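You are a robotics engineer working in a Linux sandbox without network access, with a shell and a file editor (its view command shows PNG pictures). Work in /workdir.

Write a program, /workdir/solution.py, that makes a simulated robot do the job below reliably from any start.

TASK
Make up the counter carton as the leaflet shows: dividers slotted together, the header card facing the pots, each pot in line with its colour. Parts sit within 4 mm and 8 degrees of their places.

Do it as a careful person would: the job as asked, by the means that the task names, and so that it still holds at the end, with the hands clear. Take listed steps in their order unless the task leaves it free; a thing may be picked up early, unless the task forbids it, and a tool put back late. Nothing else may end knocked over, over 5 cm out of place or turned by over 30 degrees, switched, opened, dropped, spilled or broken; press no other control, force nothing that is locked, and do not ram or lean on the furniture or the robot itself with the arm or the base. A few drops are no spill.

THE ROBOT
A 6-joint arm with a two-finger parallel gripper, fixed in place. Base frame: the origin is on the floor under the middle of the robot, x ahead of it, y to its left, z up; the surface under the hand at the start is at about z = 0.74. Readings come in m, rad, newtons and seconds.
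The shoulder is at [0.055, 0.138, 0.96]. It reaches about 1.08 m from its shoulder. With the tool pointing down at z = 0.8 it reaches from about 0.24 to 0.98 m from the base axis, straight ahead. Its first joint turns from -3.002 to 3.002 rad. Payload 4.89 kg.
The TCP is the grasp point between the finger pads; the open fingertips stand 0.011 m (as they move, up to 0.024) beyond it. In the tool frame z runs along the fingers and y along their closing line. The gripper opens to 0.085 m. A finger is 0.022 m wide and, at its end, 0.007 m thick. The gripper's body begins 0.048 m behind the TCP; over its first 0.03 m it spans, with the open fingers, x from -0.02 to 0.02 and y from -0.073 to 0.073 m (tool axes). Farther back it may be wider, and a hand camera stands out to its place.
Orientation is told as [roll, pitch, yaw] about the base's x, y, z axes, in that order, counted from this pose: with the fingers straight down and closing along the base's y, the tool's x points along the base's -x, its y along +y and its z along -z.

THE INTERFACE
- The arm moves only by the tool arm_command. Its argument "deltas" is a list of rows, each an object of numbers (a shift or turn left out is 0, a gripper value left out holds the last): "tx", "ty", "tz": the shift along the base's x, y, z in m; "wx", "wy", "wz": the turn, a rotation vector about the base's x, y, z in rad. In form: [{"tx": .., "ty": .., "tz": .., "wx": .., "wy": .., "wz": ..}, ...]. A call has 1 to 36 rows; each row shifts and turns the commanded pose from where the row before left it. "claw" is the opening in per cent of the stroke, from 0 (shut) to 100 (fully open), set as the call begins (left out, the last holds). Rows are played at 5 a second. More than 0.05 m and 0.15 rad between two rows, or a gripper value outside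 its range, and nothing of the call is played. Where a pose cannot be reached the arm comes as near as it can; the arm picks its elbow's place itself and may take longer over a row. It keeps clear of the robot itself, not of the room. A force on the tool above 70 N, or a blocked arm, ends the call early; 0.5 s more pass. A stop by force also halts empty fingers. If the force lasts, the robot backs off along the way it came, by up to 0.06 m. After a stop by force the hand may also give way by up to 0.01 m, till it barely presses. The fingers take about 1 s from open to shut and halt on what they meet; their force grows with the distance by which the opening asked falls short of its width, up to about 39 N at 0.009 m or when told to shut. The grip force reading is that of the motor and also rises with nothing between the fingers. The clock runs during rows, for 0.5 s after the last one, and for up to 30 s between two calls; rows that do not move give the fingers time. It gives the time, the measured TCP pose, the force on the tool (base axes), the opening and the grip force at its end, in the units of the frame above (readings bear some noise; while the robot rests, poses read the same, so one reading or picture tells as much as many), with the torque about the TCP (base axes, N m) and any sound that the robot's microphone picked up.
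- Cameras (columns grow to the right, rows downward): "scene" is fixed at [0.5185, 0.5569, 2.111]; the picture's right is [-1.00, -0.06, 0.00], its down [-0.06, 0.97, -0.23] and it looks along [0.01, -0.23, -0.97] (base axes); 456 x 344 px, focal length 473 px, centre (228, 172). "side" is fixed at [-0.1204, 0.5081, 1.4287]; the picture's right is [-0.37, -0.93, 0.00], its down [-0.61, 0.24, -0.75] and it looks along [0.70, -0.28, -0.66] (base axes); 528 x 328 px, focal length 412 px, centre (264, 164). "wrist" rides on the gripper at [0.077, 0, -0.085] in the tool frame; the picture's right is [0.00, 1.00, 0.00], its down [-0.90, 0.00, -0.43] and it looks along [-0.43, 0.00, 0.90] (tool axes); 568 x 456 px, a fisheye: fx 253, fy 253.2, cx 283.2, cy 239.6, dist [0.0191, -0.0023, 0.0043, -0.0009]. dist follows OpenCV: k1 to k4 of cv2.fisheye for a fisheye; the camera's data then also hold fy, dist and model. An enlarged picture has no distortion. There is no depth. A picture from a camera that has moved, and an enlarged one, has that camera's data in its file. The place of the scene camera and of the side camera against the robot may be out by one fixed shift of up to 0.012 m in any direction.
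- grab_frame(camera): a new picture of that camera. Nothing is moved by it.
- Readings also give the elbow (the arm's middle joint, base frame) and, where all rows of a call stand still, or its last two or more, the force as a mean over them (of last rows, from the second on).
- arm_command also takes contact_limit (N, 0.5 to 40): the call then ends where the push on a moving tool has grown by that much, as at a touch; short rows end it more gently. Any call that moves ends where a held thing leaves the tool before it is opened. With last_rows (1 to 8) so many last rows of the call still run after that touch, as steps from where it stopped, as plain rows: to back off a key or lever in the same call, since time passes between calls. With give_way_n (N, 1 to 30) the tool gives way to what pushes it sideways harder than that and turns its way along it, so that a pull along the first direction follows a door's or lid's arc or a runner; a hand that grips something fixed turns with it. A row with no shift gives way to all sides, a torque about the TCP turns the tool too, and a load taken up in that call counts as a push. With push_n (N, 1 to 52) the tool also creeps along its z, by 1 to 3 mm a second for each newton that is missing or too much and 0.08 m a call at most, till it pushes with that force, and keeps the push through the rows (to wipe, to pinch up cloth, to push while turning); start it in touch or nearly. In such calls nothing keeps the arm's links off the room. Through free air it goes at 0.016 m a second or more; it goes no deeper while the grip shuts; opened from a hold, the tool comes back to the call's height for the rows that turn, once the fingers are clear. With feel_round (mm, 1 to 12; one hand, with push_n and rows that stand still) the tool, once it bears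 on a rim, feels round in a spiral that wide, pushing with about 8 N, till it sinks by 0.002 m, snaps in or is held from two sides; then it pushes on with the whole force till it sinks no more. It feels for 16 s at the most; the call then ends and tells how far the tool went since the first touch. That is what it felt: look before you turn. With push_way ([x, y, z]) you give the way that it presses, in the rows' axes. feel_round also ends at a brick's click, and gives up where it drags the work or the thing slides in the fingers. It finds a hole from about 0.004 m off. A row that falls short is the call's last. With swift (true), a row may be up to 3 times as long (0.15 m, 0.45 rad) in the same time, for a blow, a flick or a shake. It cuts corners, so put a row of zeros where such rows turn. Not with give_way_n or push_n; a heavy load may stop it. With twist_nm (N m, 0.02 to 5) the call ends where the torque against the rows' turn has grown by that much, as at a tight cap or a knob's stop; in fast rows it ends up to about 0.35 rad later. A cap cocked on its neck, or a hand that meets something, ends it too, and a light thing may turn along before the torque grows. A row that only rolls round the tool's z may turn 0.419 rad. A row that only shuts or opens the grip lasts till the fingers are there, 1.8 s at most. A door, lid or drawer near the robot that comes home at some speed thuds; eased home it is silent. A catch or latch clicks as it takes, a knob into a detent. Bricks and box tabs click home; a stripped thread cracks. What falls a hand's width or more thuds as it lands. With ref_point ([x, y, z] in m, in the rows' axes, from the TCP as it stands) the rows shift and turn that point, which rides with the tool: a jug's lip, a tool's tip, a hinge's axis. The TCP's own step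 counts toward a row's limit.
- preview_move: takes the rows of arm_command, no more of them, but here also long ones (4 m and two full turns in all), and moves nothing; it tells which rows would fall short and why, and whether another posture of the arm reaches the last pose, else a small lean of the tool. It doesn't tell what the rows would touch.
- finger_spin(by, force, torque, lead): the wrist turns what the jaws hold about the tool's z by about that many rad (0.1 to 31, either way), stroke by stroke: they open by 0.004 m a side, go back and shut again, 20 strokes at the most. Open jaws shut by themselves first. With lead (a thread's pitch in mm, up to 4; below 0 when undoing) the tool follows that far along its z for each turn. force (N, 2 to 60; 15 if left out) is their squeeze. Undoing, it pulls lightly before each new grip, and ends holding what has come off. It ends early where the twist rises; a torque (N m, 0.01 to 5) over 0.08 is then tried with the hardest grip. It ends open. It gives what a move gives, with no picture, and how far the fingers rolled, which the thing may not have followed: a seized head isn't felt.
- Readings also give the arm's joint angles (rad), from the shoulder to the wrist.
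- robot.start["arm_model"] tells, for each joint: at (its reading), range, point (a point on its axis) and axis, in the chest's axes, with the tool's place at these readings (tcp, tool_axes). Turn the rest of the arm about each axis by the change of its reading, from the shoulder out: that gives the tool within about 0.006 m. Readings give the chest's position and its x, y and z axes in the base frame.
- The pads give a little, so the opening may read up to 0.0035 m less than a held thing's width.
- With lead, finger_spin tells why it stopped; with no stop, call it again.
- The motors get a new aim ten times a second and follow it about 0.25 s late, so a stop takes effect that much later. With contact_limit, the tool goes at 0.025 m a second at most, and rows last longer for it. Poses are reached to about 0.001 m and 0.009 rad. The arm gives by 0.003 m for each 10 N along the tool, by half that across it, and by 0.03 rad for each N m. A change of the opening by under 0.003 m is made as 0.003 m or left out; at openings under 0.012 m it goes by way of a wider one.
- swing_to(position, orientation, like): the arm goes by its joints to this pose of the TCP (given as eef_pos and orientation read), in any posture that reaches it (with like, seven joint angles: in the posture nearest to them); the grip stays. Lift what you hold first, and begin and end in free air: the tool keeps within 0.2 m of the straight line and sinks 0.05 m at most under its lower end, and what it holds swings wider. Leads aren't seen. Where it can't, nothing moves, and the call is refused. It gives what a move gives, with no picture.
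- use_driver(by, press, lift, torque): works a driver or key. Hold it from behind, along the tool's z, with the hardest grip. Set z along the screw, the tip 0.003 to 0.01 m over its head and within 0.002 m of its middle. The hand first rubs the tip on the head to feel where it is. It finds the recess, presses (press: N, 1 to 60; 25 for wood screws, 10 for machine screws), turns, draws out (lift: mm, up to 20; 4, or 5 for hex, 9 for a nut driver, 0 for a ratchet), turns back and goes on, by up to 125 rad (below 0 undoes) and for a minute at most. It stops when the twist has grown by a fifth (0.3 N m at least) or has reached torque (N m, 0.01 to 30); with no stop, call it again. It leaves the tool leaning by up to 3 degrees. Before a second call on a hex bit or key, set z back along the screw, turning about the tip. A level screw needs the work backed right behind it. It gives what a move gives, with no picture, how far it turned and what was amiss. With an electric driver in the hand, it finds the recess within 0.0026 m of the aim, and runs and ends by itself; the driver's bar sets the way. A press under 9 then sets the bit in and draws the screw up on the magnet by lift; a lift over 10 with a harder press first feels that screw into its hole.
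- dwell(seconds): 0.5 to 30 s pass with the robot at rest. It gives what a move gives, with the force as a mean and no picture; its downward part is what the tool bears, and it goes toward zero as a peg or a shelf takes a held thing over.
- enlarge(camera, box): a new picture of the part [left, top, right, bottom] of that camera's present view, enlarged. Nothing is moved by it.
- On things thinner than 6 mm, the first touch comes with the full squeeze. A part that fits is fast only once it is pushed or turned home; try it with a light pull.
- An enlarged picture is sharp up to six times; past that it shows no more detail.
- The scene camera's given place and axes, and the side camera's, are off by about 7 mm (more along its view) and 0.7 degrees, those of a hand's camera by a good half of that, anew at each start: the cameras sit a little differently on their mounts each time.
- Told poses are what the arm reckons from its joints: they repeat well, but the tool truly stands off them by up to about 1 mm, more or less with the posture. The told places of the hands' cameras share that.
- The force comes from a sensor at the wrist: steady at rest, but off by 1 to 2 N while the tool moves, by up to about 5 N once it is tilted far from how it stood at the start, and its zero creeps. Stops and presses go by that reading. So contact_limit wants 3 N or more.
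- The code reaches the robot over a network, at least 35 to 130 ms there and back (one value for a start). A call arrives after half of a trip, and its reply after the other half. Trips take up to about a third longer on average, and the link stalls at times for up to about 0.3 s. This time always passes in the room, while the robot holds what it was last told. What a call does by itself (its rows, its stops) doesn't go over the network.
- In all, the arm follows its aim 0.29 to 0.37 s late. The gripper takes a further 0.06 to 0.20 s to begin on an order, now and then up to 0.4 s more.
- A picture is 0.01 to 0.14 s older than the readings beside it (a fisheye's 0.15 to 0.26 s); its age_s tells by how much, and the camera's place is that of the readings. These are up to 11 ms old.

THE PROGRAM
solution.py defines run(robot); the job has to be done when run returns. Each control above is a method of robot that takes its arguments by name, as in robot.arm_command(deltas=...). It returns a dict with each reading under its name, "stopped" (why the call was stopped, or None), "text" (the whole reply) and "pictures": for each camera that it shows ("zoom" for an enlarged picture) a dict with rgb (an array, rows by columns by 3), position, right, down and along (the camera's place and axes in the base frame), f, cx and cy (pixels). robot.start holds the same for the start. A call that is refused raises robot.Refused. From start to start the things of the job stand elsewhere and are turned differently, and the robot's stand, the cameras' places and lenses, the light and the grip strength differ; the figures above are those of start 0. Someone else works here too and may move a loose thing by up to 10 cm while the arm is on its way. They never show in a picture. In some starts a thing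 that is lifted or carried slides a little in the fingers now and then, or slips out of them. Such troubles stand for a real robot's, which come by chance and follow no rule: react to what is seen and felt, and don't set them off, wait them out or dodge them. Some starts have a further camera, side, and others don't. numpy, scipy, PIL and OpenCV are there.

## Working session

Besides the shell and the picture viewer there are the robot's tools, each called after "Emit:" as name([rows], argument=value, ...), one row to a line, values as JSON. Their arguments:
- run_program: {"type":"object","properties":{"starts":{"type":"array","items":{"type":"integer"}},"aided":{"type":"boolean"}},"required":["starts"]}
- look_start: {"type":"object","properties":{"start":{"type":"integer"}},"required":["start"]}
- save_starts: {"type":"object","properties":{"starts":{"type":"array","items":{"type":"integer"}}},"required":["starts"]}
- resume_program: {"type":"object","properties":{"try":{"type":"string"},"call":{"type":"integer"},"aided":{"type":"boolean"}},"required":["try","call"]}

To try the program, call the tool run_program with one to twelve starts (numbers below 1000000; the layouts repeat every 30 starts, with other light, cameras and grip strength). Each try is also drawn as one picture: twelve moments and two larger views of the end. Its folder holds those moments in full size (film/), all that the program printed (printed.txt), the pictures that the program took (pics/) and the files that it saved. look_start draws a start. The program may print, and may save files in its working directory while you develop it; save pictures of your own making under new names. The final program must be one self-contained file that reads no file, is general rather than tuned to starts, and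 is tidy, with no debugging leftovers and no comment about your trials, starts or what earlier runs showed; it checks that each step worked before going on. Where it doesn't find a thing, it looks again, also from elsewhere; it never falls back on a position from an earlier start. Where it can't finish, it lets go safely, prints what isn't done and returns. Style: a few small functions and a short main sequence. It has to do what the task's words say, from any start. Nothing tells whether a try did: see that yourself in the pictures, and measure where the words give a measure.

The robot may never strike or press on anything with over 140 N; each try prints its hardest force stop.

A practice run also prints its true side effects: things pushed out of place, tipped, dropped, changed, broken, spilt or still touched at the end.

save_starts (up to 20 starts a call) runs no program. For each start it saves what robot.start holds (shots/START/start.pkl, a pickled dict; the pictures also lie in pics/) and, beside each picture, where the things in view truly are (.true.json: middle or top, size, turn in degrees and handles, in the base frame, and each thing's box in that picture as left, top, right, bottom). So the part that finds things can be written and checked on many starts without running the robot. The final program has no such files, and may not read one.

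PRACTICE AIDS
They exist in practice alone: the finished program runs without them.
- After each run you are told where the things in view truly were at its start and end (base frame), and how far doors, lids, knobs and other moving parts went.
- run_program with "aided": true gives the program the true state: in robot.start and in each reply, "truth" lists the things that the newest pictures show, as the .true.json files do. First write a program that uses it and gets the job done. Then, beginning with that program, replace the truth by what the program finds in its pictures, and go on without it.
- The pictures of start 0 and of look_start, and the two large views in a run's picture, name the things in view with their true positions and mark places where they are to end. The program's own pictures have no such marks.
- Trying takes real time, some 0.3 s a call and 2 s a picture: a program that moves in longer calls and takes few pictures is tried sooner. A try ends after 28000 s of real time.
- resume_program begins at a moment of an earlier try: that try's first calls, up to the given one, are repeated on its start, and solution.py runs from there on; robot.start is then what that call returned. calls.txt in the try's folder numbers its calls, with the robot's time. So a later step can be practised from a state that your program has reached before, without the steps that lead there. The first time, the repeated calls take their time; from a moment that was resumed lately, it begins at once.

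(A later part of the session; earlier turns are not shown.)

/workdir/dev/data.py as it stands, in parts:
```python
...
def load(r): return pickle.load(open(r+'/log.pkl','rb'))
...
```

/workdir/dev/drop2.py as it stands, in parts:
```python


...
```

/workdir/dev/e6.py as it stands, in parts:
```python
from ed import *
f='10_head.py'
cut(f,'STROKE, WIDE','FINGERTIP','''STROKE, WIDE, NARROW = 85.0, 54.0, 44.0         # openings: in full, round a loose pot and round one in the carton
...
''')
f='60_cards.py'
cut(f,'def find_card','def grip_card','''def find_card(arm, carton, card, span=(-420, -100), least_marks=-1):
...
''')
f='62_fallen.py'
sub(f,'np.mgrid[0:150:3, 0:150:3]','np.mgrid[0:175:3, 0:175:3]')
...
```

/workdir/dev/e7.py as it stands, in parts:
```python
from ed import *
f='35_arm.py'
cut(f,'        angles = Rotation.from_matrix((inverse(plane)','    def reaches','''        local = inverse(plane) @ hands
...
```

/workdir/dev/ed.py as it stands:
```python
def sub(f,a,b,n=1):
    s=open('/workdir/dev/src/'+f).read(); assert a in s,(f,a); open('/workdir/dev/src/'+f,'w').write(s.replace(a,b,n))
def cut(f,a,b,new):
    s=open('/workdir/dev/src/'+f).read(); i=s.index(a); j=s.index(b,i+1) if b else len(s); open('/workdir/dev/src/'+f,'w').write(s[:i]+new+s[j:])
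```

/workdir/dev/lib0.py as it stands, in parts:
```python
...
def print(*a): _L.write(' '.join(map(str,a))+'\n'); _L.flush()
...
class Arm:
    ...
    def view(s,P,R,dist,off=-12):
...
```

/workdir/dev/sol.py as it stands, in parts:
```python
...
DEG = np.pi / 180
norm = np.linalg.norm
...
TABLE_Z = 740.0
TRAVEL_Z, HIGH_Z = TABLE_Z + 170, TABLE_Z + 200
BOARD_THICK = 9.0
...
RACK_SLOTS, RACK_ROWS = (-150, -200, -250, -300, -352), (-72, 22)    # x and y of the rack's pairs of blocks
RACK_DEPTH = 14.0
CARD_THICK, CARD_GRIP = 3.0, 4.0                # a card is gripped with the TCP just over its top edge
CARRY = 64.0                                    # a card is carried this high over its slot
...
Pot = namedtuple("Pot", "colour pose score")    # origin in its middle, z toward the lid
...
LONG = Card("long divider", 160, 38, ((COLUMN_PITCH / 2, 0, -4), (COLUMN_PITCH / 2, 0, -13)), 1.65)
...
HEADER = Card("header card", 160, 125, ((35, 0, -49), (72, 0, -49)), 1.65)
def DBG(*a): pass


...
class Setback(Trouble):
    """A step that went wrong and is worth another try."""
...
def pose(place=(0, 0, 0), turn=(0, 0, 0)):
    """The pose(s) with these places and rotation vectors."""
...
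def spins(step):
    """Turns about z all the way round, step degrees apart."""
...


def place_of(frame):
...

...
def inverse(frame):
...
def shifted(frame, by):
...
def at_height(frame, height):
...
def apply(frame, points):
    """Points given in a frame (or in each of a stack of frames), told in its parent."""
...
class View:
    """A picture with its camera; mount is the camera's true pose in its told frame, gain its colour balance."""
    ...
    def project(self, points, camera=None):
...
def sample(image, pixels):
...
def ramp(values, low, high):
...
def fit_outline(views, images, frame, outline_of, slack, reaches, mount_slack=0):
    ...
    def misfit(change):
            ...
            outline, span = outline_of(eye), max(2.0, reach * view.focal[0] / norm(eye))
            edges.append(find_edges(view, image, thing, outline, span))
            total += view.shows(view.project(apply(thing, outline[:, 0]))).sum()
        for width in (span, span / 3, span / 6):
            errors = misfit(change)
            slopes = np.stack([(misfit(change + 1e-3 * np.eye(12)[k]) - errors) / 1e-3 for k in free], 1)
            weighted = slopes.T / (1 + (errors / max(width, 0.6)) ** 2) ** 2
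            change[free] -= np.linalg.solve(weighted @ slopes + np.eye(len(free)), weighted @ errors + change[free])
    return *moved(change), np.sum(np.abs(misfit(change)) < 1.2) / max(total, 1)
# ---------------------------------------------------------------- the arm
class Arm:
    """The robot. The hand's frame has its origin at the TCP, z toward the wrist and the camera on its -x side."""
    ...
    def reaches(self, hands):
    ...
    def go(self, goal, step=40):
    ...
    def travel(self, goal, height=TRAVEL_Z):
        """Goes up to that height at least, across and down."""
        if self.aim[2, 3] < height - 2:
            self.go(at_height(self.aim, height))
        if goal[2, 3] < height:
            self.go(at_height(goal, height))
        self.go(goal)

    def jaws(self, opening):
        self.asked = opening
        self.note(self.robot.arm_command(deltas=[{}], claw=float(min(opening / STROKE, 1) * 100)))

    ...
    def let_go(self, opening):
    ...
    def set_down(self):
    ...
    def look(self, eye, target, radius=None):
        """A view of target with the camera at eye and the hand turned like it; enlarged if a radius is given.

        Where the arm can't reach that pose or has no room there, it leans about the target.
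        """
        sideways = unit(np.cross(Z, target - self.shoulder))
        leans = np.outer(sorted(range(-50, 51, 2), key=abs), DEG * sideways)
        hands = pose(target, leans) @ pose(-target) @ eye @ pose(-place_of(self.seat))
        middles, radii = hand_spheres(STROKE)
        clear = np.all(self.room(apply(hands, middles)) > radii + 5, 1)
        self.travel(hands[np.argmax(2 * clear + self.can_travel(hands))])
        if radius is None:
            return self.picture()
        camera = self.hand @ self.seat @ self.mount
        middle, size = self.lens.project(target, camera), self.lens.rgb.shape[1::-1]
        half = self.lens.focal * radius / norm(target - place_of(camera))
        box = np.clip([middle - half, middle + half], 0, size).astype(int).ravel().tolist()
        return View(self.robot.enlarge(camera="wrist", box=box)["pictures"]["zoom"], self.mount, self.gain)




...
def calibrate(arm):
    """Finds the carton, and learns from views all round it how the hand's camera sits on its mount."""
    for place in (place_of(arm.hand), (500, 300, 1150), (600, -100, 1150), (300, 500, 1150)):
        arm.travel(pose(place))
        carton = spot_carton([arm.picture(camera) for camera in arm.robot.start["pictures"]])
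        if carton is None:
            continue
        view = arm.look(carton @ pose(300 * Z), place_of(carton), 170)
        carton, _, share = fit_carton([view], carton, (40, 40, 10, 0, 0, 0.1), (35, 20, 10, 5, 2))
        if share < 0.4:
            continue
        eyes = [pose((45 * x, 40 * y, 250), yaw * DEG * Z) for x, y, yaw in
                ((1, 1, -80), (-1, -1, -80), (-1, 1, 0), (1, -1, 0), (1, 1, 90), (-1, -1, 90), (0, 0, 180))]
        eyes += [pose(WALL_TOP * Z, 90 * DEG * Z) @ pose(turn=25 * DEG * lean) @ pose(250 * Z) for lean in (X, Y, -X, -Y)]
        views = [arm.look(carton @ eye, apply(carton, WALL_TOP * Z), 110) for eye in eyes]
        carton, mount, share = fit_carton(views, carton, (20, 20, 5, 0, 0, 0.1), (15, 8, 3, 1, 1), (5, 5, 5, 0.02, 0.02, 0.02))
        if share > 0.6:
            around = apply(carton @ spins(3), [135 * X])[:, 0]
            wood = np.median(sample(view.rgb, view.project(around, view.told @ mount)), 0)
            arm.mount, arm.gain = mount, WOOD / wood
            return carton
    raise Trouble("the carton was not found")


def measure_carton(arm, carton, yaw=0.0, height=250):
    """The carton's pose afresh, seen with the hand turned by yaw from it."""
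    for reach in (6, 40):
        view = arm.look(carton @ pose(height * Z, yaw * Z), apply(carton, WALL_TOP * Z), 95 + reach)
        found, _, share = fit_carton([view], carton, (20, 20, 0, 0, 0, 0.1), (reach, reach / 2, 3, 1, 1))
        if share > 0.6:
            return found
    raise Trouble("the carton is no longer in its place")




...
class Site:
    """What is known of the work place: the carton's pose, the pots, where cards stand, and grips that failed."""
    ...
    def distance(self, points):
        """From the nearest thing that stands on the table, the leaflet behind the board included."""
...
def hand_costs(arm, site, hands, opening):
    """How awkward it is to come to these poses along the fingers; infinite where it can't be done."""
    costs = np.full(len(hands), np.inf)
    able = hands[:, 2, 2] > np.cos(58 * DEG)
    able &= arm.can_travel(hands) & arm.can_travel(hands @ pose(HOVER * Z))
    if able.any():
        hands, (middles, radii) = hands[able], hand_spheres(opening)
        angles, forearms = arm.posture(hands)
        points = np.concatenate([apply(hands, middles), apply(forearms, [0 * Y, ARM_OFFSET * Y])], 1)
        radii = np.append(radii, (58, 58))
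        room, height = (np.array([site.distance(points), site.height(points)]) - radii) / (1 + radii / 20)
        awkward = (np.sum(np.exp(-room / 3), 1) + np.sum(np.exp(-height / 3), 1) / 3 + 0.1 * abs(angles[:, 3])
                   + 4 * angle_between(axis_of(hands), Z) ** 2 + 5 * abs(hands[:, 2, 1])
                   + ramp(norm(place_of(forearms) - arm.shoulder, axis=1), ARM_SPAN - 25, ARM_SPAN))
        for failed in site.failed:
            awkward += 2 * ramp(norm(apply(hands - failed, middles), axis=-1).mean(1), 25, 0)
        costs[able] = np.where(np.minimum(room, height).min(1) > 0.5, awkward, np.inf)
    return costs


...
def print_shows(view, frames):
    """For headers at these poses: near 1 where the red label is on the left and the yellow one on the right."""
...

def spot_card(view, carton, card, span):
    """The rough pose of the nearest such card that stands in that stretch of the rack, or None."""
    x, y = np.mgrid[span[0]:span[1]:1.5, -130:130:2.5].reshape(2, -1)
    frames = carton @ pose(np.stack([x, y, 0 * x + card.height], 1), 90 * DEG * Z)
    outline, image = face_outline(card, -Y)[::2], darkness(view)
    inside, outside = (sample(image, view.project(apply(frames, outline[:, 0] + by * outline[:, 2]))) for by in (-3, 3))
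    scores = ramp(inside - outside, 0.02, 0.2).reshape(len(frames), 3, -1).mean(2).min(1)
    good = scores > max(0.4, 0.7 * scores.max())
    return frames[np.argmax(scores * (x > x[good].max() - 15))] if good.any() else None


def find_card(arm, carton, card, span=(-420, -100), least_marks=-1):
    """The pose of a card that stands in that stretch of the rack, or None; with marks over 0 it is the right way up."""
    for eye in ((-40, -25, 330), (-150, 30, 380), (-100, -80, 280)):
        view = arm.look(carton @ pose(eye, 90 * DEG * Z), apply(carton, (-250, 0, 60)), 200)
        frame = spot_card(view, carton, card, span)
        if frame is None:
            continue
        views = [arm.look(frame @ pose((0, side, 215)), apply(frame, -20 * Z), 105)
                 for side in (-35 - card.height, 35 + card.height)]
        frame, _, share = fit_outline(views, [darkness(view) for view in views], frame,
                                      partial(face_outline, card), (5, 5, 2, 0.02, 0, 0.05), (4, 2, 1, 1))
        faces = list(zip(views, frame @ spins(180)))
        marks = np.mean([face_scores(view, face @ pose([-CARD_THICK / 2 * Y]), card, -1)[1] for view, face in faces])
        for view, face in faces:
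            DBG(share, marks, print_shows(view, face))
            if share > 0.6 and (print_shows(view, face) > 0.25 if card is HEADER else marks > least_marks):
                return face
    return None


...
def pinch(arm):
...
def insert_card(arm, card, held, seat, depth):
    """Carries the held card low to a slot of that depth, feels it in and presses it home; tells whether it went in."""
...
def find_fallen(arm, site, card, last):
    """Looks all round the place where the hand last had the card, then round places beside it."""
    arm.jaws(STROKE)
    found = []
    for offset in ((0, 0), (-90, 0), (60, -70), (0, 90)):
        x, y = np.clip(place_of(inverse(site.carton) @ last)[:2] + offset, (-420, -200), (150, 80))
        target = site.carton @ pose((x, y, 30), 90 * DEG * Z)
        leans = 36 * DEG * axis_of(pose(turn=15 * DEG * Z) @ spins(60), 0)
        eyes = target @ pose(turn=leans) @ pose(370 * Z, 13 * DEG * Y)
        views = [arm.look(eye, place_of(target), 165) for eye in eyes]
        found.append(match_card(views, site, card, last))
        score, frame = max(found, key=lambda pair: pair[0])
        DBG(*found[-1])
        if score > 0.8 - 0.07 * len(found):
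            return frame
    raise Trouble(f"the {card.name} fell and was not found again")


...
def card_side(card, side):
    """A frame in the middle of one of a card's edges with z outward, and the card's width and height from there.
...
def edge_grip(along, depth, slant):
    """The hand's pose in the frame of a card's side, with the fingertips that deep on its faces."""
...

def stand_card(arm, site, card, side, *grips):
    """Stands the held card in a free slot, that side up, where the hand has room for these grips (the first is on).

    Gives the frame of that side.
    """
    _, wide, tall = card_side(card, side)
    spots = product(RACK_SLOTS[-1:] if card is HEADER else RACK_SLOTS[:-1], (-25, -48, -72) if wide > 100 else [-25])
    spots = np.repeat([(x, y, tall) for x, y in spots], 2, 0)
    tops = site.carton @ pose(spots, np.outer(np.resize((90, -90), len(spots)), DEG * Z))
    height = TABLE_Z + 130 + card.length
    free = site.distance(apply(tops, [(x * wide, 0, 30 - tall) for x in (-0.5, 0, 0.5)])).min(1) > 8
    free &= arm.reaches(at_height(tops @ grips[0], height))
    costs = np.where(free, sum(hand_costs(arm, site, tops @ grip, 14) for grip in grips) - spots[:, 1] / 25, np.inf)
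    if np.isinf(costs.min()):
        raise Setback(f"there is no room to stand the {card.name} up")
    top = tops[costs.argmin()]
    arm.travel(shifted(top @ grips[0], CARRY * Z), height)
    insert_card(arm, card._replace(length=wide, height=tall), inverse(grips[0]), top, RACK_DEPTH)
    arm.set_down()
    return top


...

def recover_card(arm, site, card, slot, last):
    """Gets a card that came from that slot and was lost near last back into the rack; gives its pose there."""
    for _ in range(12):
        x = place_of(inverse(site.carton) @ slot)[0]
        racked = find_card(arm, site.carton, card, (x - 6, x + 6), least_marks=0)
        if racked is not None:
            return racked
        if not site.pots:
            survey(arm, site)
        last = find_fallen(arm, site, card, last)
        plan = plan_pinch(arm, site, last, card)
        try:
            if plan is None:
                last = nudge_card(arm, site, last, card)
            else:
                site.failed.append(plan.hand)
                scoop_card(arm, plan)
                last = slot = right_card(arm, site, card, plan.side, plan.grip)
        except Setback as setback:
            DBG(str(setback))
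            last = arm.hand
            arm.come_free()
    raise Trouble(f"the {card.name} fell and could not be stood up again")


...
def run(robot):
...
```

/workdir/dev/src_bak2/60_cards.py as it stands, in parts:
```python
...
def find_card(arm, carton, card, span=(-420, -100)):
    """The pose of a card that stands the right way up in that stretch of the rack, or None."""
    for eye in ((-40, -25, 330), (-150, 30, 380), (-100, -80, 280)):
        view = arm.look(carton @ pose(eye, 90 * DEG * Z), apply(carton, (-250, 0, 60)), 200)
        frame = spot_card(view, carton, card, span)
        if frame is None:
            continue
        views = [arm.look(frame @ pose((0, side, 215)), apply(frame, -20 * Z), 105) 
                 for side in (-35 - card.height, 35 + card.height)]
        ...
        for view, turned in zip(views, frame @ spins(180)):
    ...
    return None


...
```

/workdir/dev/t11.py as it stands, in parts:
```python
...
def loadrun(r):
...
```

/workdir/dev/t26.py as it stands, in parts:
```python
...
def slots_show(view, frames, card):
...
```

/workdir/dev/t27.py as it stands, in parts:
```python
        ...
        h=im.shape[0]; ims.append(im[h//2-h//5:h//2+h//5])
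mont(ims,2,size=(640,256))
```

View /workdir/pics/a.png

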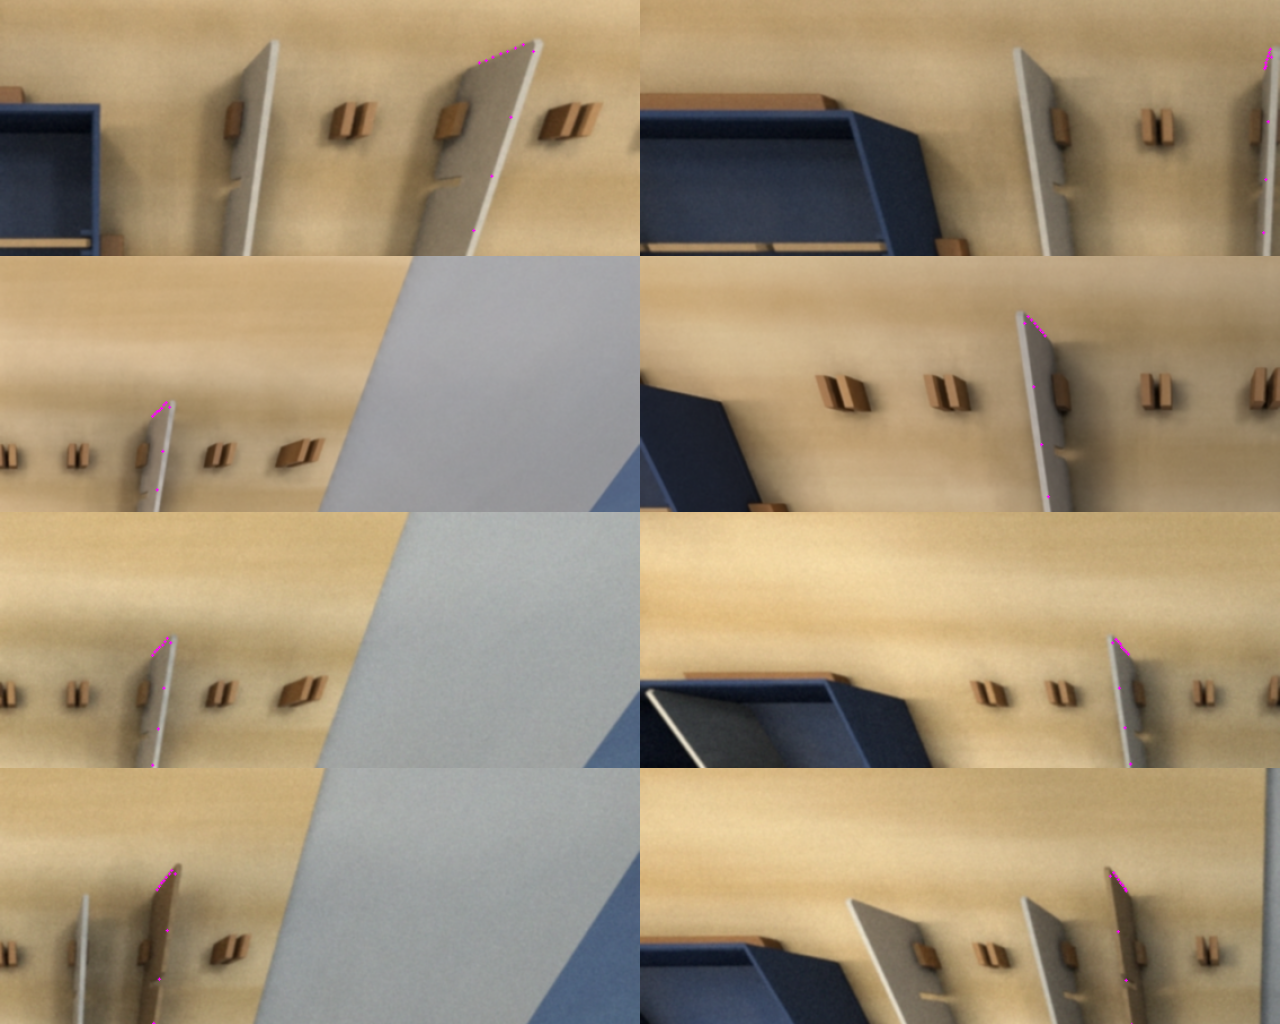

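```bash
cd /workdir/dev && sed -i 's/h=im.shape\[0\]; ims.append(.*/print(im.shape,place_of(inverse(c)@v.camera).round(),v.focal); ims.append(im)/; s/mont(ims,2,size=(640,256))/mont(ims[2:6],2)/' t27.py && python t27.py | tail -9
```

```text
0.6333333333333333 [-250.09  -25.41   38.15]
(568, 568, 3) [-173.  -26.  248.] [248.9 248.9]
(568, 568, 3) [-320.  -26.  249.] [369.1 369.1]
0.6333333333333333 [-250.06  -25.09   37.85]
(568, 568, 3) [-174.  -16.  248.] [247.8 247.8]
(568, 568, 3) [-321.  -17.  248.] [246.3 246.3]
0.8 [-299.66  -24.7    37.69]
(568, 568, 3) [-225.  -18.  248.] [247.8 247.8]
(568, 568, 3) [-370.  -18.  248.] [247. 247.]
```

View /workdir/pics/a.png

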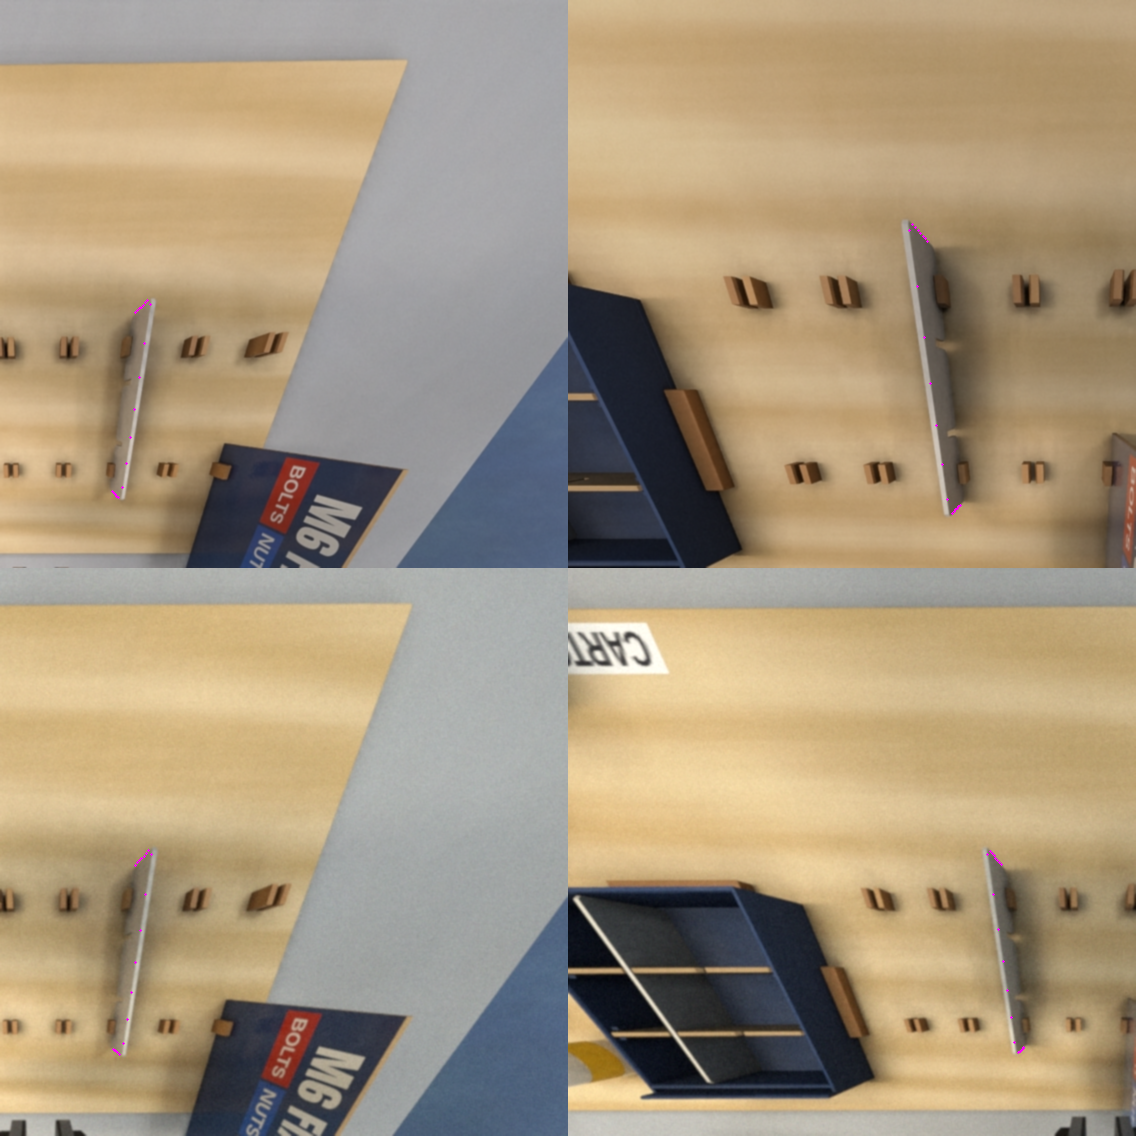

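```bash
cd /workdir/dev && cat > t28.py <<'E'
from t11 import *
L,c,m,g=loadrun(sys.argv[1]); D={}
for e in L:
    if e['cam']=='zoom': D.setdefault(e['tag'].split('/')[-1],[]).append(int(e['pic']['f']))
for k,v in D.items(): print(k,v[:13])
e=[e for e in L if e['tag']=='pack_card/find_card'][1]; print({k:v for k,v in e['pic'].items() if k!='rgb'})
E
python t28.py ../runs/026_start0
```

```text
calibrate [297, 351, 225, 381, 218, 220, 372, 324, 434, 431, 431, 436]
measure_carton [351, 351, 353, 353, 353, 353, 351, 353, 351, 349]
find_card [132, 247, 245, 132, 223, 132, 132, 247, 246, 132, 271, 270, 132]
card_seated [359, 360, 359, 357, 362, 360, 357, 357, 355, 357, 354, 357, 354]
find_fallen [485, 486, 485, 486, 485, 489, 484, 484, 488, 485, 488, 484, 488]
{'position': array([0.48, 0.36, 1.  ]), 'right': array([-0.71,  0.71, -0.  ]), 'down': array([0.64, 0.64, 0.43]), 'along': array([ 0.31,  0.3 , -0.9 ]), 'f': 247.9, 'cx': 36.2, 'cy': 531.5, 'age_s': 0.199}
```

```bash
cd /workdir/dev && cat > e8.py <<'E'
from ed import *
f='35_arm.py'
cut(f,'        camera = self.hand @ self.seat','        return View(self.robot.enlarge','''        local = apply(inverse(self.hand @ self.seat @ self.mount), target)
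        angles = np.add.outer(np.arctan2(local[:2], local[2]), np.arctan2((-radius, radius), norm(local)))
        corners = self.lens.project(list(product(*np.tan(np.clip(angles, -1.1, 1.1)), [1])), np.eye(4))
        box = np.clip(np.sort(corners, 0)[1:3], 0, self.lens.rgb.shape[1::-1]).astype(int).ravel().tolist()
''')
f='30_view.py'
sub(f,'np.abs(misfit(change)) < 1.2)','np.abs(misfit(change)) < max(1.2, 0.8 * view.focal[0] / norm(eye)))')
f='40_carton.py'
sub(f,'place_of(carton), 170)','place_of(carton), 190)')
sub(f,'WALL_TOP * Z), 110)','WALL_TOP * Z), 130)')
sub(f,'95 + reach','120 + reach')
f='60_cards.py'
sub(f,'-20 * Z), 105)','-20 * Z), 130)',2)
sub(f,'def spot_card','''def slots_show(view, frame, card):
    """For a divider at this pose: near 1 if its slots are seen where they should be, near -1 if it is upside down."""
    marks = np.concatenate([np.linspace(*card.mark, 3) * (side, 1, 1) for side in (-1, 1)])
    points = np.stack([marks, -card.height * Z - marks]) - CARD_THICK / 2 * Y
    rgb = np.log(sample(view.rgb, view.project(apply(frame, [points + x * X for x in (0, -5, 5)]))) + 8)
    return ramp(norm(rgb[1:] - rgb[0], axis=-1).min(0), 0.06, 0.3).mean(1) @ (1, -1)


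def spot_card''')
sub(f,', least_marks=-1):','):')
sub(f,'stands in that stretch of the rack, or None; with marks over 0 it is the right way up.','stands the right way up in that stretch of the rack, or None.')
cut(f,'        faces = list(zip','    return None\n','''        for view, face in zip(views, frame @ spins(180)):
            signs = print_shows(view, face) if card is HEADER else slots_show(view, face, card)
            DBG(share, signs)
            if share > 0.5 and signs > 0.25:
                return face
''')
f='62_fallen.py'
sub(f,', least_marks=0)',')')
sub(f,'place_of(target), 165)','place_of(target), 200)')
cut(f,'def stand_card','def recover_card','''def plan_stand(arm, site, card, side, grip, regrip):
    """Where the held card is stood, that side up, so that the hand has room for both grips; best in a free slot.

    Gives the frame of that side, and whether it is in the rack.
    """
    _, wide, tall = card_side(card, side)
    slots = list(product(RACK_SLOTS[-1:] if card is HEADER else RACK_SLOTS[:-1], (-25, -48, -72), (90, 270)))
    x, y, yaw = np.transpose(slots + list(product(range(-320, 320, 30), (-130, -25, 70), range(0, 360, 30))))
    racked = (np.arange(len(x)) < len(slots)) & (wide > np.ptp(RACK_ROWS))
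    tops = site.carton @ pose(np.column_stack([x, y, 0 * x + tall]), np.outer(yaw, DEG * Z))
    feet = apply(tops, np.linspace((-wide / 2, 0, 8 - tall), (wide / 2, 0, 8 - tall), 20))
    room = site.distance(feet + 25 * racked[:, None, None] * Z).min(1)
    costs = hand_costs(arm, site, tops @ grip, 14) + np.where(racked, -y / 25, 6 + 4 * ramp(room, 40, 10))
    costs += np.where(racked & (side == 0), 0, hand_costs(arm, site, tops @ regrip, 14))
    costs[(room < 10) | ~arm.reaches(at_height(tops @ grip, TURN_Z))] = np.inf
    if np.isinf(costs.min()):
        raise Setback(f"there is no room to stand the {card.name} up")
    return tops[costs.argmin()], racked[costs.argmin()]


def right_card(arm, site, card, side, grip):
    """Stands the held card up and slides the loosened fingers round it, edge by edge, until it is upright in the rack.

    Gives its pose there.
    """
    for _ in range(5):
        rim, wide, tall = card_side(card, side)
        step = -np.sign(side)
        regrip = edge_grip(step * (wide / 2 - 12), 12, 45 * step)
        top, racked = plan_stand(arm, site, card, side, grip, regrip)
        arm.travel(shifted(top @ grip, CARRY * Z), TURN_Z)
        insert_card(arm, card._replace(length=wide, height=tall), inverse(grip), top, RACK_DEPTH)
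        arm.set_down()
        if racked and not side:
            arm.let_go(14)
            return top
        arm.jaws(12)
        arm.go(shifted(arm.aim, -6 * Z))
        arm.go(top @ regrip, 8)
        pinch(arm)
        side += step
        grip = inverse(card_side(card, side)[0]) @ rim @ regrip
    raise Setback(f"the {card.name} could not be brought to the rack")


''')
f='10_head.py'
sub(f,'TRAVEL_Z, HIGH_Z = TABLE_Z + 170, TABLE_Z + 200','TRAVEL_Z, HIGH_Z, TURN_Z = TABLE_Z + 170, TABLE_Z + 200, TABLE_Z + 280     # a held card is turned at the last')
E
python e8.py && sed -i 's/ stand_card / plan_stand /' hook.py && ./build.sh && cat > t29.py <<'E'
from data import *
from sol import *
LAY=pickle.load(open('lay.pkl','rb'))
arm=Arm.__new__(Arm); arm.shoulder=np.array([60,0,960.]); seen=set()
for s in range(30):
    key=tuple(np.round(np.array(LAY[s][0])/10))
    if key in seen: continue
    seen.add(key); out=[]
    site=Site(pose(LAY[s][0],-45*DEG*Z)); full=site.cards
    site.pots=[Pot('red',pose(np.array(t['centre'])*1000),1) for t in LAY[s][1] if 'pot' in t['name']]
    for card in (HEADER,LONG):
      site.cards=[] if card is HEADER else full[:1]+full[2:]
      for side,sl in ((0,40),(0,-40),(1,0),(-1,0),(2,0)):
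        grip=edge_grip(0,14,sl); t=''
        for _ in range(5):
            rim,wide,tall=card_side(card,side); step=-np.sign(side); regrip=edge_grip(step*(wide/2-12),12,45*step)
            try: top,racked=plan_stand(arm,site,card,side,grip,regrip)
            except Setback: t+='X'; break
            t+='R' if racked else 'b'
            if racked and not side: break
            if not arm.reaches(at_height(top@regrip,TURN_Z)[None])[0]: t+='!'
            side+=step; grip=inverse(card_side(card,side)[0])@rim@regrip
        out.append(t)
    print(s,*out,end=' | ')
E
python t29.py
```

```text
0 R R RR RR RRR R R bR bbR R!bR | 1 R R RbR bR RbbR R R bR bR RbR | 2 R R RbR bR RbbR R R bR bR RbR | 3 R R bR RbR bbR R bR bR bbR bb!R | 4 R R RR RbR R!RR R R bR bbR R!bR | 5 R R R!R RbR bR!R R bR bR bbR bbR | 7 bR R RbR bR RbbR R R bb!R bR Rbb!R | 10 bR R RbR bR RbbR R R bbR bR RbbR | 11 R R RR RR RR!R R R bR bR RbR | 13 R R RR RR RRR R R bR bR RbR | 14 R R RR RR RRR R R bR bbR R!bR | 16 R R RbR bR RbbR R R bbR bR RbbR | 17 R R RbR bR RbbR R R bR bR RbR | 19 R R RR RR RRR R R bR bbR R!bR | 21 R R RbR bR RbbR R R bR bR RbR | 29 R R R!R RbR R!R!R R R bR bbR R!bR | 
```

```bash
cd /workdir/dev && cat > e9.py <<'E'
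from ed import *
f='35_arm.py'
cut(f,'        """Goes up to that height at least','    def jaws','''        """Goes up to that height, or as high as the arm reaches, then across and down."""
        for end in (self.aim, goal):
            if end[2, 3] < height - 2:
                over = at_height(end, np.linspace([height], end[2, 3:], 12))
                self.go(over[self.reaches(over).argmax()])
        self.go(goal)

''')
E
python e9.py && ./build.sh && sed -i "s/^_DROPS = .*/_DROPS = {'long divider': 2, 'short divider': 2, 'header card': 3}/" drop2.py && cat sol.py drop2.py hook.py > ../solution.py && cat > rec2.py <<'E'
import sys,re,subprocess
for r in sys.argv[1:]:
    o=subprocess.run(['python','/workdir/dev/rec.py',r],capture_output=True,text=True).stdout
    o=re.sub(r' ! (right_card|recover_card|pack_card|nudge_card) (\(\'there|Trouble|\(\'the hand)[^!\n]*','',o).replace(' seat:F rack:N\n','\n').replace('scooped','sc').replace(' ins:T',' I').replace("('err', ","e").replace('the fingers ','')
    B=o.split('\nDROPPED'); print(B[0].strip()); good=0
    for b in B[1:]:
        if b.strip().count('\n')<=1 and '!' not in b and 'ins:F' not in b: good+=1
        else: print('D'+'\n'.join(l[:170] for l in b.rstrip().split('\n')[:7]))
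    print('  first-go',good,'of',len(B)-1)
E
echo
```

```text
(no output)
```

Emit:
run_program(starts=[2,3,5,7], aided=true)

```text
start 2: the program ran to its end; ended at 870 s after 456 calls; force stops 0; side effects: none; picture: runs/027_start2/film.png
truly, at the start (base frame, m): long divider middle [0.605, 0.371, 0.768], turned -135.0 degrees; short divider middle [0.64, 0.336, 0.768], turned -135.0 degrees; long divider middle [0.534, 0.442, 0.768], turned -135.0 degrees; short divider middle [0.569, 0.407, 0.768], turned -135.0 degrees; red bolt pot middle [0.643, 0.148, 0.779], turned -10.0 degrees; red bolt pot middle [0.948, 0.105, 0.779], turned -108.0 degrees; red bolt pot middle [0.718, 0.12, 0.779], turned -32.0 degrees; blue nut pot middle [0.784, 0.006, 0.779], turned -163.0 degrees; blue nut pot middle [0.712, 0.03, 0.779], turned -107.0 degrees; blue nut pot middle [0.823, -0.089, 0.779], turned -78.0 degrees; yellow washer pot middle [0.916, 0.223, 0.779], turned 41.0 degrees; yellow washer pot middle [0.864, -0.147, 0.779], turned -105.0 degrees; yellow washer pot middle [0.998, -0.149, 0.759], turned -137.0 degrees; header card middle [0.496, 0.479, 0.811], turned 45.0 degrees; carton kit board middle [0.732, 0.216, 0.754], turned -45.0 degrees; counter carton middle [0.766, 0.25, 0.774], turned -45.0 degrees
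truly, at the end (base frame, m): long divider middle [0.638, 0.357, 0.767], turned -142.0 degrees; short divider middle [0.642, 0.337, 0.768], turned -135.0 degrees; long divider middle [0.534, 0.442, 0.768], turned -135.0 degrees; short divider middle [0.569, 0.407, 0.768], turned -135.0 degrees; red bolt pot middle [0.644, 0.148, 0.779], turned -10.0 degrees; red bolt pot middle [0.948, 0.105, 0.779], turned -108.0 degrees; red bolt pot middle [0.718, 0.119, 0.779], turned -32.0 degrees; blue nut pot middle [0.784, 0.006, 0.779], turned -163.0 degrees; blue nut pot middle [0.712, 0.03, 0.779], turned -107.0 degrees; blue nut pot middle [0.823, -0.089, 0.779], turned -78.0 degrees; yellow washer pot middle [0.916, 0.223, 0.779], turned 41.0 degrees; yellow washer pot middle [0.864, -0.147, 0.779], turned -105.0 degrees; yellow washer pot middle [0.998, -0.149, 0.759], turned -137.0 degrees; header card middle [0.497, 0.479, 0.811], turned 45.0 degrees; counter carton middle [0.766, 0.25, 0.774], turned -45.0 degrees; carton kit board middle [0.732, 0.216, 0.754], turned -45.0 degrees
Stopped: the long divider fell and could not be stood up again. Not done: the back long divider, drawing the header aside, the front long divider, the right short divider, the left short divider, the header card.

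start 3: the program ran to its end; ended at 3219 s after 1696 calls; force stops 0; side effects: none; picture: runs/027_start3/film.png
truly, at the start (base frame, m): long divider middle [0.463, 0.301, 0.768], turned -135.0 degrees; short divider middle [0.499, 0.265, 0.768], turned -135.0 degrees; long divider middle [0.392, 0.371, 0.768], turned -135.0 degrees; short divider middle [0.428, 0.336, 0.768], turned -135.0 degrees; red bolt pot middle [0.922, -0.144, 0.758], turned 45.0 degrees; red bolt pot middle [0.751, -0.041, 0.779], turned 72.0 degrees; red bolt pot middle [0.478, 0.075, 0.779], turned -108.0 degrees; blue nut pot middle [0.688, -0.097, 0.779], turned 12.0 degrees; blue nut pot middle [0.66, 0.013, 0.779], turned 169.0 degrees; blue nut pot middle [0.599, -0.063, 0.779], turned -80.0 degrees; yellow washer pot middle [0.773, 0.185, 0.779], turned -40.0 degrees; yellow washer pot middle [0.547, -0.011, 0.779], turned 81.0 degrees; yellow washer pot middle [0.714, -0.187, 0.779], turned 3.0 degrees; header card middle [0.355, 0.409, 0.811], turned 45.0 degrees; carton kit board middle [0.59, 0.145, 0.754], turned -45.0 degrees; counter carton middle [0.625, 0.179, 0.774], turned -45.0 degrees
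truly, at the end (base frame, m): long divider middle [0.64, 0.193, 0.772], turned 135.0 degrees; short divider middle [0.643, 0.157, 0.772], turned 45.0 degrees; long divider middle [0.607, 0.16, 0.772], turned 135.0 degrees; short divider middle [0.604, 0.196, 0.772], turned 45.0 degrees; red bolt pot middle [0.922, -0.144, 0.759], turned 45.0 degrees; red bolt pot middle [0.751, -0.041, 0.779], turned 72.0 degrees; red bolt pot middle [0.478, 0.075, 0.779], turned -108.0 degrees; blue nut pot middle [0.688, -0.097, 0.779], turned 12.0 degrees; blue nut pot middle [0.661, 0.013, 0.779], turned 169.0 degrees; blue nut pot middle [0.599, -0.063, 0.779], turned -80.0 degrees; yellow washer pot middle [0.773, 0.185, 0.779], turned -40.0 degrees; yellow washer pot middle [0.547, -0.011, 0.779], turned 81.0 degrees; yellow washer pot middle [0.714, -0.186, 0.779], turned 3.0 degrees; header card middle [0.676, 0.23, 0.815], turned -45.0 degrees; counter carton middle [0.626, 0.179, 0.774], turned -45.0 degrees; carton kit board middle [0.591, 0.145, 0.754], turned -45.0 degrees
The carton is made up.

start 5: the program ran to its end; ended at 2850 s after 1424 calls; force stops 0; side effects: none; picture: runs/027_start5/film.png
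truly, at the start (base frame, m): long divider middle [0.428, 0.336, 0.768], turned -135.0 degrees; short divider middle [0.463, 0.301, 0.768], turned -135.0 degrees; long divider middle [0.357, 0.407, 0.768], turned -135.0 degrees; short divider middle [0.392, 0.371, 0.768], turned -135.0 degrees; red bolt pot middle [0.639, -0.114, 0.779], turned -150.0 degrees; red bolt pot middle [0.715, -0.153, 0.779], turned -14.0 degrees; red bolt pot middle [0.513, 0.025, 0.779], turned 169.0 degrees; blue nut pot middle [0.788, -0.136, 0.779], turned 148.0 degrees; blue nut pot middle [0.454, 0.133, 0.779], turned -152.0 degrees; blue nut pot middle [0.865, -0.04, 0.779], turned -5.0 degrees; yellow washer pot middle [0.727, 0.099, 0.779], turned 86.0 degrees; yellow washer pot middle [0.759, 0.202, 0.779], turned -124.0 degrees; yellow washer pot middle [0.665, 0.005, 0.779], turned -82.0 degrees; header card middle [0.32, 0.444, 0.811], turned 45.0 degrees; counter carton middle [0.589, 0.215, 0.774], turned -45.0 degrees; carton kit board middle [0.555, 0.18, 0.754], turned -45.0 degrees
truly, at the end (base frame, m): long divider middle [0.604, 0.228, 0.772], turned -45.0 degrees; short divider middle [0.607, 0.193, 0.772], turned -134.0 degrees; long divider middle [0.571, 0.195, 0.772], turned 135.0 degrees; short divider middle [0.567, 0.231, 0.772], turned 45.0 degrees; red bolt pot middle [0.639, -0.114, 0.779], turned -150.0 degrees; red bolt pot middle [0.715, -0.153, 0.779], turned -14.0 degrees; red bolt pot middle [0.513, 0.025, 0.779], turned 169.0 degrees; blue nut pot middle [0.788, -0.136, 0.779], turned 148.0 degrees; blue nut pot middle [0.455, 0.132, 0.779], turned -154.0 degrees; blue nut pot middle [0.865, -0.04, 0.779], turned -5.0 degrees; yellow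 washer pot middle [0.727, 0.099, 0.779], turned 86.0 degrees; yellow washer pot middle [0.759, 0.202, 0.779], turned -124.0 degrees; yellow washer pot middle [0.665, 0.005, 0.779], turned -82.0 degrees; header card middle [0.639, 0.265, 0.815], turned -45.0 degrees; counter carton middle [0.589, 0.214, 0.774], turned -45.0 degrees; carton kit board middle [0.555, 0.18, 0.754], turned -45.0 degrees
The carton is made up.

start 7: the program ran to its end; ended at 2033 s after 1043 calls; force stops 0; side effects: none; picture: runs/027_start7/film.png
truly, at the start (base frame, m): long divider middle [0.534, 0.513, 0.768], turned -135.0 degrees; short divider middle [0.569, 0.477, 0.768], turned -135.0 degrees; long divider middle [0.463, 0.583, 0.768], turned -135.0 degrees; short divider middle [0.499, 0.548, 0.768], turned -135.0 degrees; red bolt pot middle [0.643, 0.285, 0.779], turned -141.0 degrees; red bolt pot middle [0.81, -0.001, 0.779], turned -71.0 degrees; red bolt pot middle [0.998, 0.329, 0.759], turned -46.0 degrees; blue nut pot middle [0.556, 0.254, 0.779], turned -10.0 degrees; blue nut pot middle [0.822, 0.249, 0.779], turned -29.0 degrees; blue nut pot middle [0.721, 0.152, 0.779], turned -7.0 degrees; yellow washer pot middle [0.991, 0.148, 0.779], turned -153.0 degrees; yellow washer pot middle [0.749, 0.062, 0.779], turned 88.0 degrees; yellow washer pot middle [0.896, 0.076, 0.779], turned 163.0 degrees; header card middle [0.426, 0.621, 0.811], turned 45.0 degrees
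truly, at the end (base frame, m): long divider middle [0.71, 0.405, 0.772], turned 135.0 degrees; short divider middle [0.712, 0.37, 0.772], turned -135.0 degrees; long divider middle [0.677, 0.372, 0.772], turned 135.0 degrees; short divider middle [0.473, 0.32, 0.75], turned -136.0 degrees; red bolt pot middle [0.643, 0.285, 0.779], turned -141.0 degrees; red bolt pot middle [0.81, -0.001, 0.779], turned -71.0 degrees; red bolt pot middle [0.998, 0.329, 0.759], turned -46.0 degrees; blue nut pot middle [0.556, 0.254, 0.779], turned -12.0 degrees; blue nut pot middle [0.822, 0.249, 0.779], turned -29.0 degrees; blue nut pot middle [0.721, 0.152, 0.779], turned -7.0 degrees; yellow washer pot middle [0.991, 0.148, 0.779], turned -153.0 degrees; yellow washer pot middle [0.749, 0.062, 0.779], turned 88.0 degrees; yellow washer pot middle [0.896, 0.076, 0.779], turned 163.0 degrees; header card middle [0.5, 0.694, 0.811], turned 45.0 degrees; carton kit board middle [0.661, 0.357, 0.754], turned -45.0 degrees; counter carton middle [0.696, 0.391, 0.774], turned -45.0 degrees
Stopped: the short divider fell and could not be stood up again. Not done: the left short divider, the header card.
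```

```bash
cd /workdir; python dev/rec2.py runs/027_*; cd dev; python t28.py ../runs/027_start2 | head -5
```

```text
== runs/027_start2 clock 869.6
D long divider 1 12 |
     [-166.7 -11.6 17.4] 26 e[-1, 0, -1], 21) sc1.03 #82 plan:c19.07 side0 slant0. ! scoop_card ('met something beside a card') rack:N
     [-166.7 -12. 16.8] 23 e[-1, 0, -1], 21) sc1.05 #115 plan:c18.71 side0 slant0. ! scoop_card ('met something beside a card') rack:N
     [-166.8 -11.8 16. ] 23 e[-1, 0, -2], 22) sc1.09 #148 plan:c20.64 side0 slant0. ! scoop_card ('met something beside a card') rack:N
     [-167.1 -12. 16.8] 24 e[-2, 0, -1], 22) sc1.12 #179 plan:c20.63 side0 slant0. ! scoop_card ('met something beside a card') rack:N
     [-166.9 -12.1 17.5] 25 e[-1, 0, -0], 22) sc1.12 #210 plan:c21.01 side0 slant-20. ! scoop_card ('met something beside a card') rack:N
     [-166.7 -11.8 16.5] 24 e[-1, 0, -2], 22) sc1.09 #243 plan:c21.12 side0 slant20. ! scoop_card ('met something beside a card') rack:N
  first-go 0 of 1
== runs/027_start3 clock 3219.1
D long divider 3 12 |
     [-108.5 -23.3 9.6] 68 e[-1, 0, 2], 73) sc1.00 #82 plan:c25.55 side0 slant0. ! scoop_card ('missed a card') rack:N
     [-124.1 -21.8 2.7] 89 e[-1, -1, 2], 90) sc0.80 #111 plan:none nudged rack:N
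     [-122.2 -204.7 1. ] 88 e[0, -0, 0], 90) sc1.14 #139 plan:c32.37 side0 slant0. SLIP ! scoop_card ('missed a card') rack:N
     [-132.2 -203.9 1. ] 89 e[0, -1, 0], 90) sc1.14 #169 plan:none nudged rack:N
     [-133. -208.9 0.8] 88 e[-0, -0, -0], 90) sc1.14 #196 plan:c32.58 side0 slant0. SLIP ! scoop_card ('missed a card') rack:N
     [-140.9 -208.4 0.8] 87 e[0, -1, -0], 90) sc1.19 #226 plan:c31.25 side0 slant0. sc ins:F righted rack:N
D short divider 1 9 |
     [-105.2 -19.2 13.9] 43 e[-3, -1, 5], 66) sc0.93 #780 plan:c24.77 side0 slant-40. ! scoop_card ('missed a card') rack:N
     [-113.6 -15.8 9.4] 69 e[-2, -0, 1], 77) sc0.97 #809 plan:c30.89 side0 slant20. ! scoop_card ('missed a card') rack:N
     [-114.4 -12.7 9.1] 69 e[-1, 0, 1], 78) sc0.98 #838 plan:c31.62 side0 slant-20. ! scoop_card ('met something beside a card') rack:N
     [-113.8 -12.1 7.2] 77 e[-0, 1, -1], 78) sc1.10 #881 plan:none nudged rack:N
     [-120.1 -70.7 1.9] 88 e[-1, 0, 1], 90) sc1.03 #908 plan:none nudged rack:N
     [-121.6 -202.9 0.4] 89 e[0, -1, -1], 90) sc1.24 #935 plan:none nudged rack:N
D short divider 1 12 |
     [-168.4 -19.1 7.7] 111 e[0, -1, -1], 113) sc1.26 #1075 plan:c36.65 side1 slant40. sc I ! right_card ('missed a card') rack:N
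     [-170.4 -99.8 8.5] 90 e[0, -0, -2], 90) sc1.27 #1115 plan:c32.53 side0 slant0. sc I righted rack:Y I seat:T
  first-go 8 of 11
== runs/027_start5 clock 2849.6
D short divider 5 12 |
     [-113.8 -13. 8.5] 115 e[-1, -0, 2], 106) sc0.91 #496 plan:c34.67 side1 slant20. UNREACH ! scoop_card ('a move was stopped') UNREACH rack:N
     [-114.8 -13.9 8.9] 108 e[-2, -1, 2], 106) sc0.99 #519 plan:none nudged rack:N
     [-117.3 -42.7 2.5] 88 e[-2, -1, 2], 90) sc0.92 #546 plan:none nudged rack:N
     [-112.7 -202.9 0.9] 88 e[-1, 1, -0], 90) sc1.20 #573 plan:c31.74 side0 slant0. ! scoop_card ('missed a card') rack:N
     [-102.2 -201.9 1. ] 90 e[-0, 0, 0], 90) sc1.23 #603 plan:none nudged rack:N
     [-101.6 -206.5 1.3] 88 e[-1, 1, 0], 90) sc1.22 #630 plan:c32.01 side0 slant0. ! scoop_card ('met something beside a card') rack:N
D short divider 2 12 |
     [-171.4 -18.4 7.7] 71 e[-0, 0, -0], 69) sc1.30 #868 plan:none nudged rack:N
     [-205. -121.9 9.1] 68 e[-0, -0, -1], 67) sc1.27 #894 plan:c22.88 side0 slant0. sc I righted rack:Y I seat:T
D header card 7 19 |
     [-162.7 -28.6 24.6] 79 e[-0, -0, -0], 79) sc0.94 #1069 plan:c24.05 side0 slant0. ! scoop_card ('met something beside a card') rack:N
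     [-163.3 -28.5 24.2] 79 e[-1, -0, -1], 79) sc0.91 #1100 plan:c24.26 side0 slant0. ! scoop_card ('met something beside a card') rack:N
     [-163. -28.7 24.8] 100 e[-0, -0, -0], 79) sc0.89 #1131 plan:c28.05 side-1 slant0. sc I I I righted rack:N
     [-352.1 -23.2 63. ] 180 e[-0, -1, 1], 180) sc0.96 #1264 plan:c13.88 side2 slant0. sc I I I righted rack:Y
  first-go 8 of 11
== runs/027_start7 clock 2032.7
D short divider 1 9 |
     [-105.7 -19.8 20. ] 4 e[0, -0, 1], 0) sc0.89 #515 plan:c11.41 side0 slant0. ! scoop_card ('met something beside a card') rack:N
     [-106.1 -20.3 22.4] 2 e[0, -1, 3], 0) sc0.77 #548 plan:c12.03 side0 slant0. sc I righted rack:Y
D short divider 7 12 |
     [-122.2 -9.8 4. ] 100 e[-2, -1, 3], 90) sc1.14 #708 plan:none nudged rack:N
     [-123. -203.2 1.3] 88 e[-1, -1, 0], 90) sc1.21 #736 plan:c31.31 side0 slant0. ! scoop_card ('missed a card') rack:N
     [-113.9 -202.3 1.2] 89 e[-1, -0, 0], 90) sc1.24 #766 plan:c32.73 side0 slant0. ! scoop_card ('missed a card') rack:N
     [-106.5 -201.1 1.4] 92 e[-1, 0, 0], 90) sc1.23 #796 plan:c34.68 side1 slant0. UNREACH ! scoop_card ('a move was stopped') UNREACH rack:N
     [-106.6 -201.5 1.5] 92 e[-1, -0, 0], 90) sc1.19 #820 plan:c39.24 side2 slant0. ! scoop_card ('missed a card') rack:N
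     [-111.2 -202.7 1.3] 91 e[-1, -1, 0], 90) sc1.24 #850 plan:c40.24 side2 slant0. ! scoop_card ('missed a card') rack:N
  first-go 5 of 7
calibrate [362, 421, 368, 439, 397, 384, 434, 362, 417, 413, 415, 419]
measure_carton [368]
find_card [248, 393, 394, 248, 343, 211, 248, 342, 211, 248, 340, 211, 248]
card_seated [384, 383]
find_fallen [484, 484, 484, 485, 488, 488, 483, 484, 483, 483, 484, 484, 483]
```

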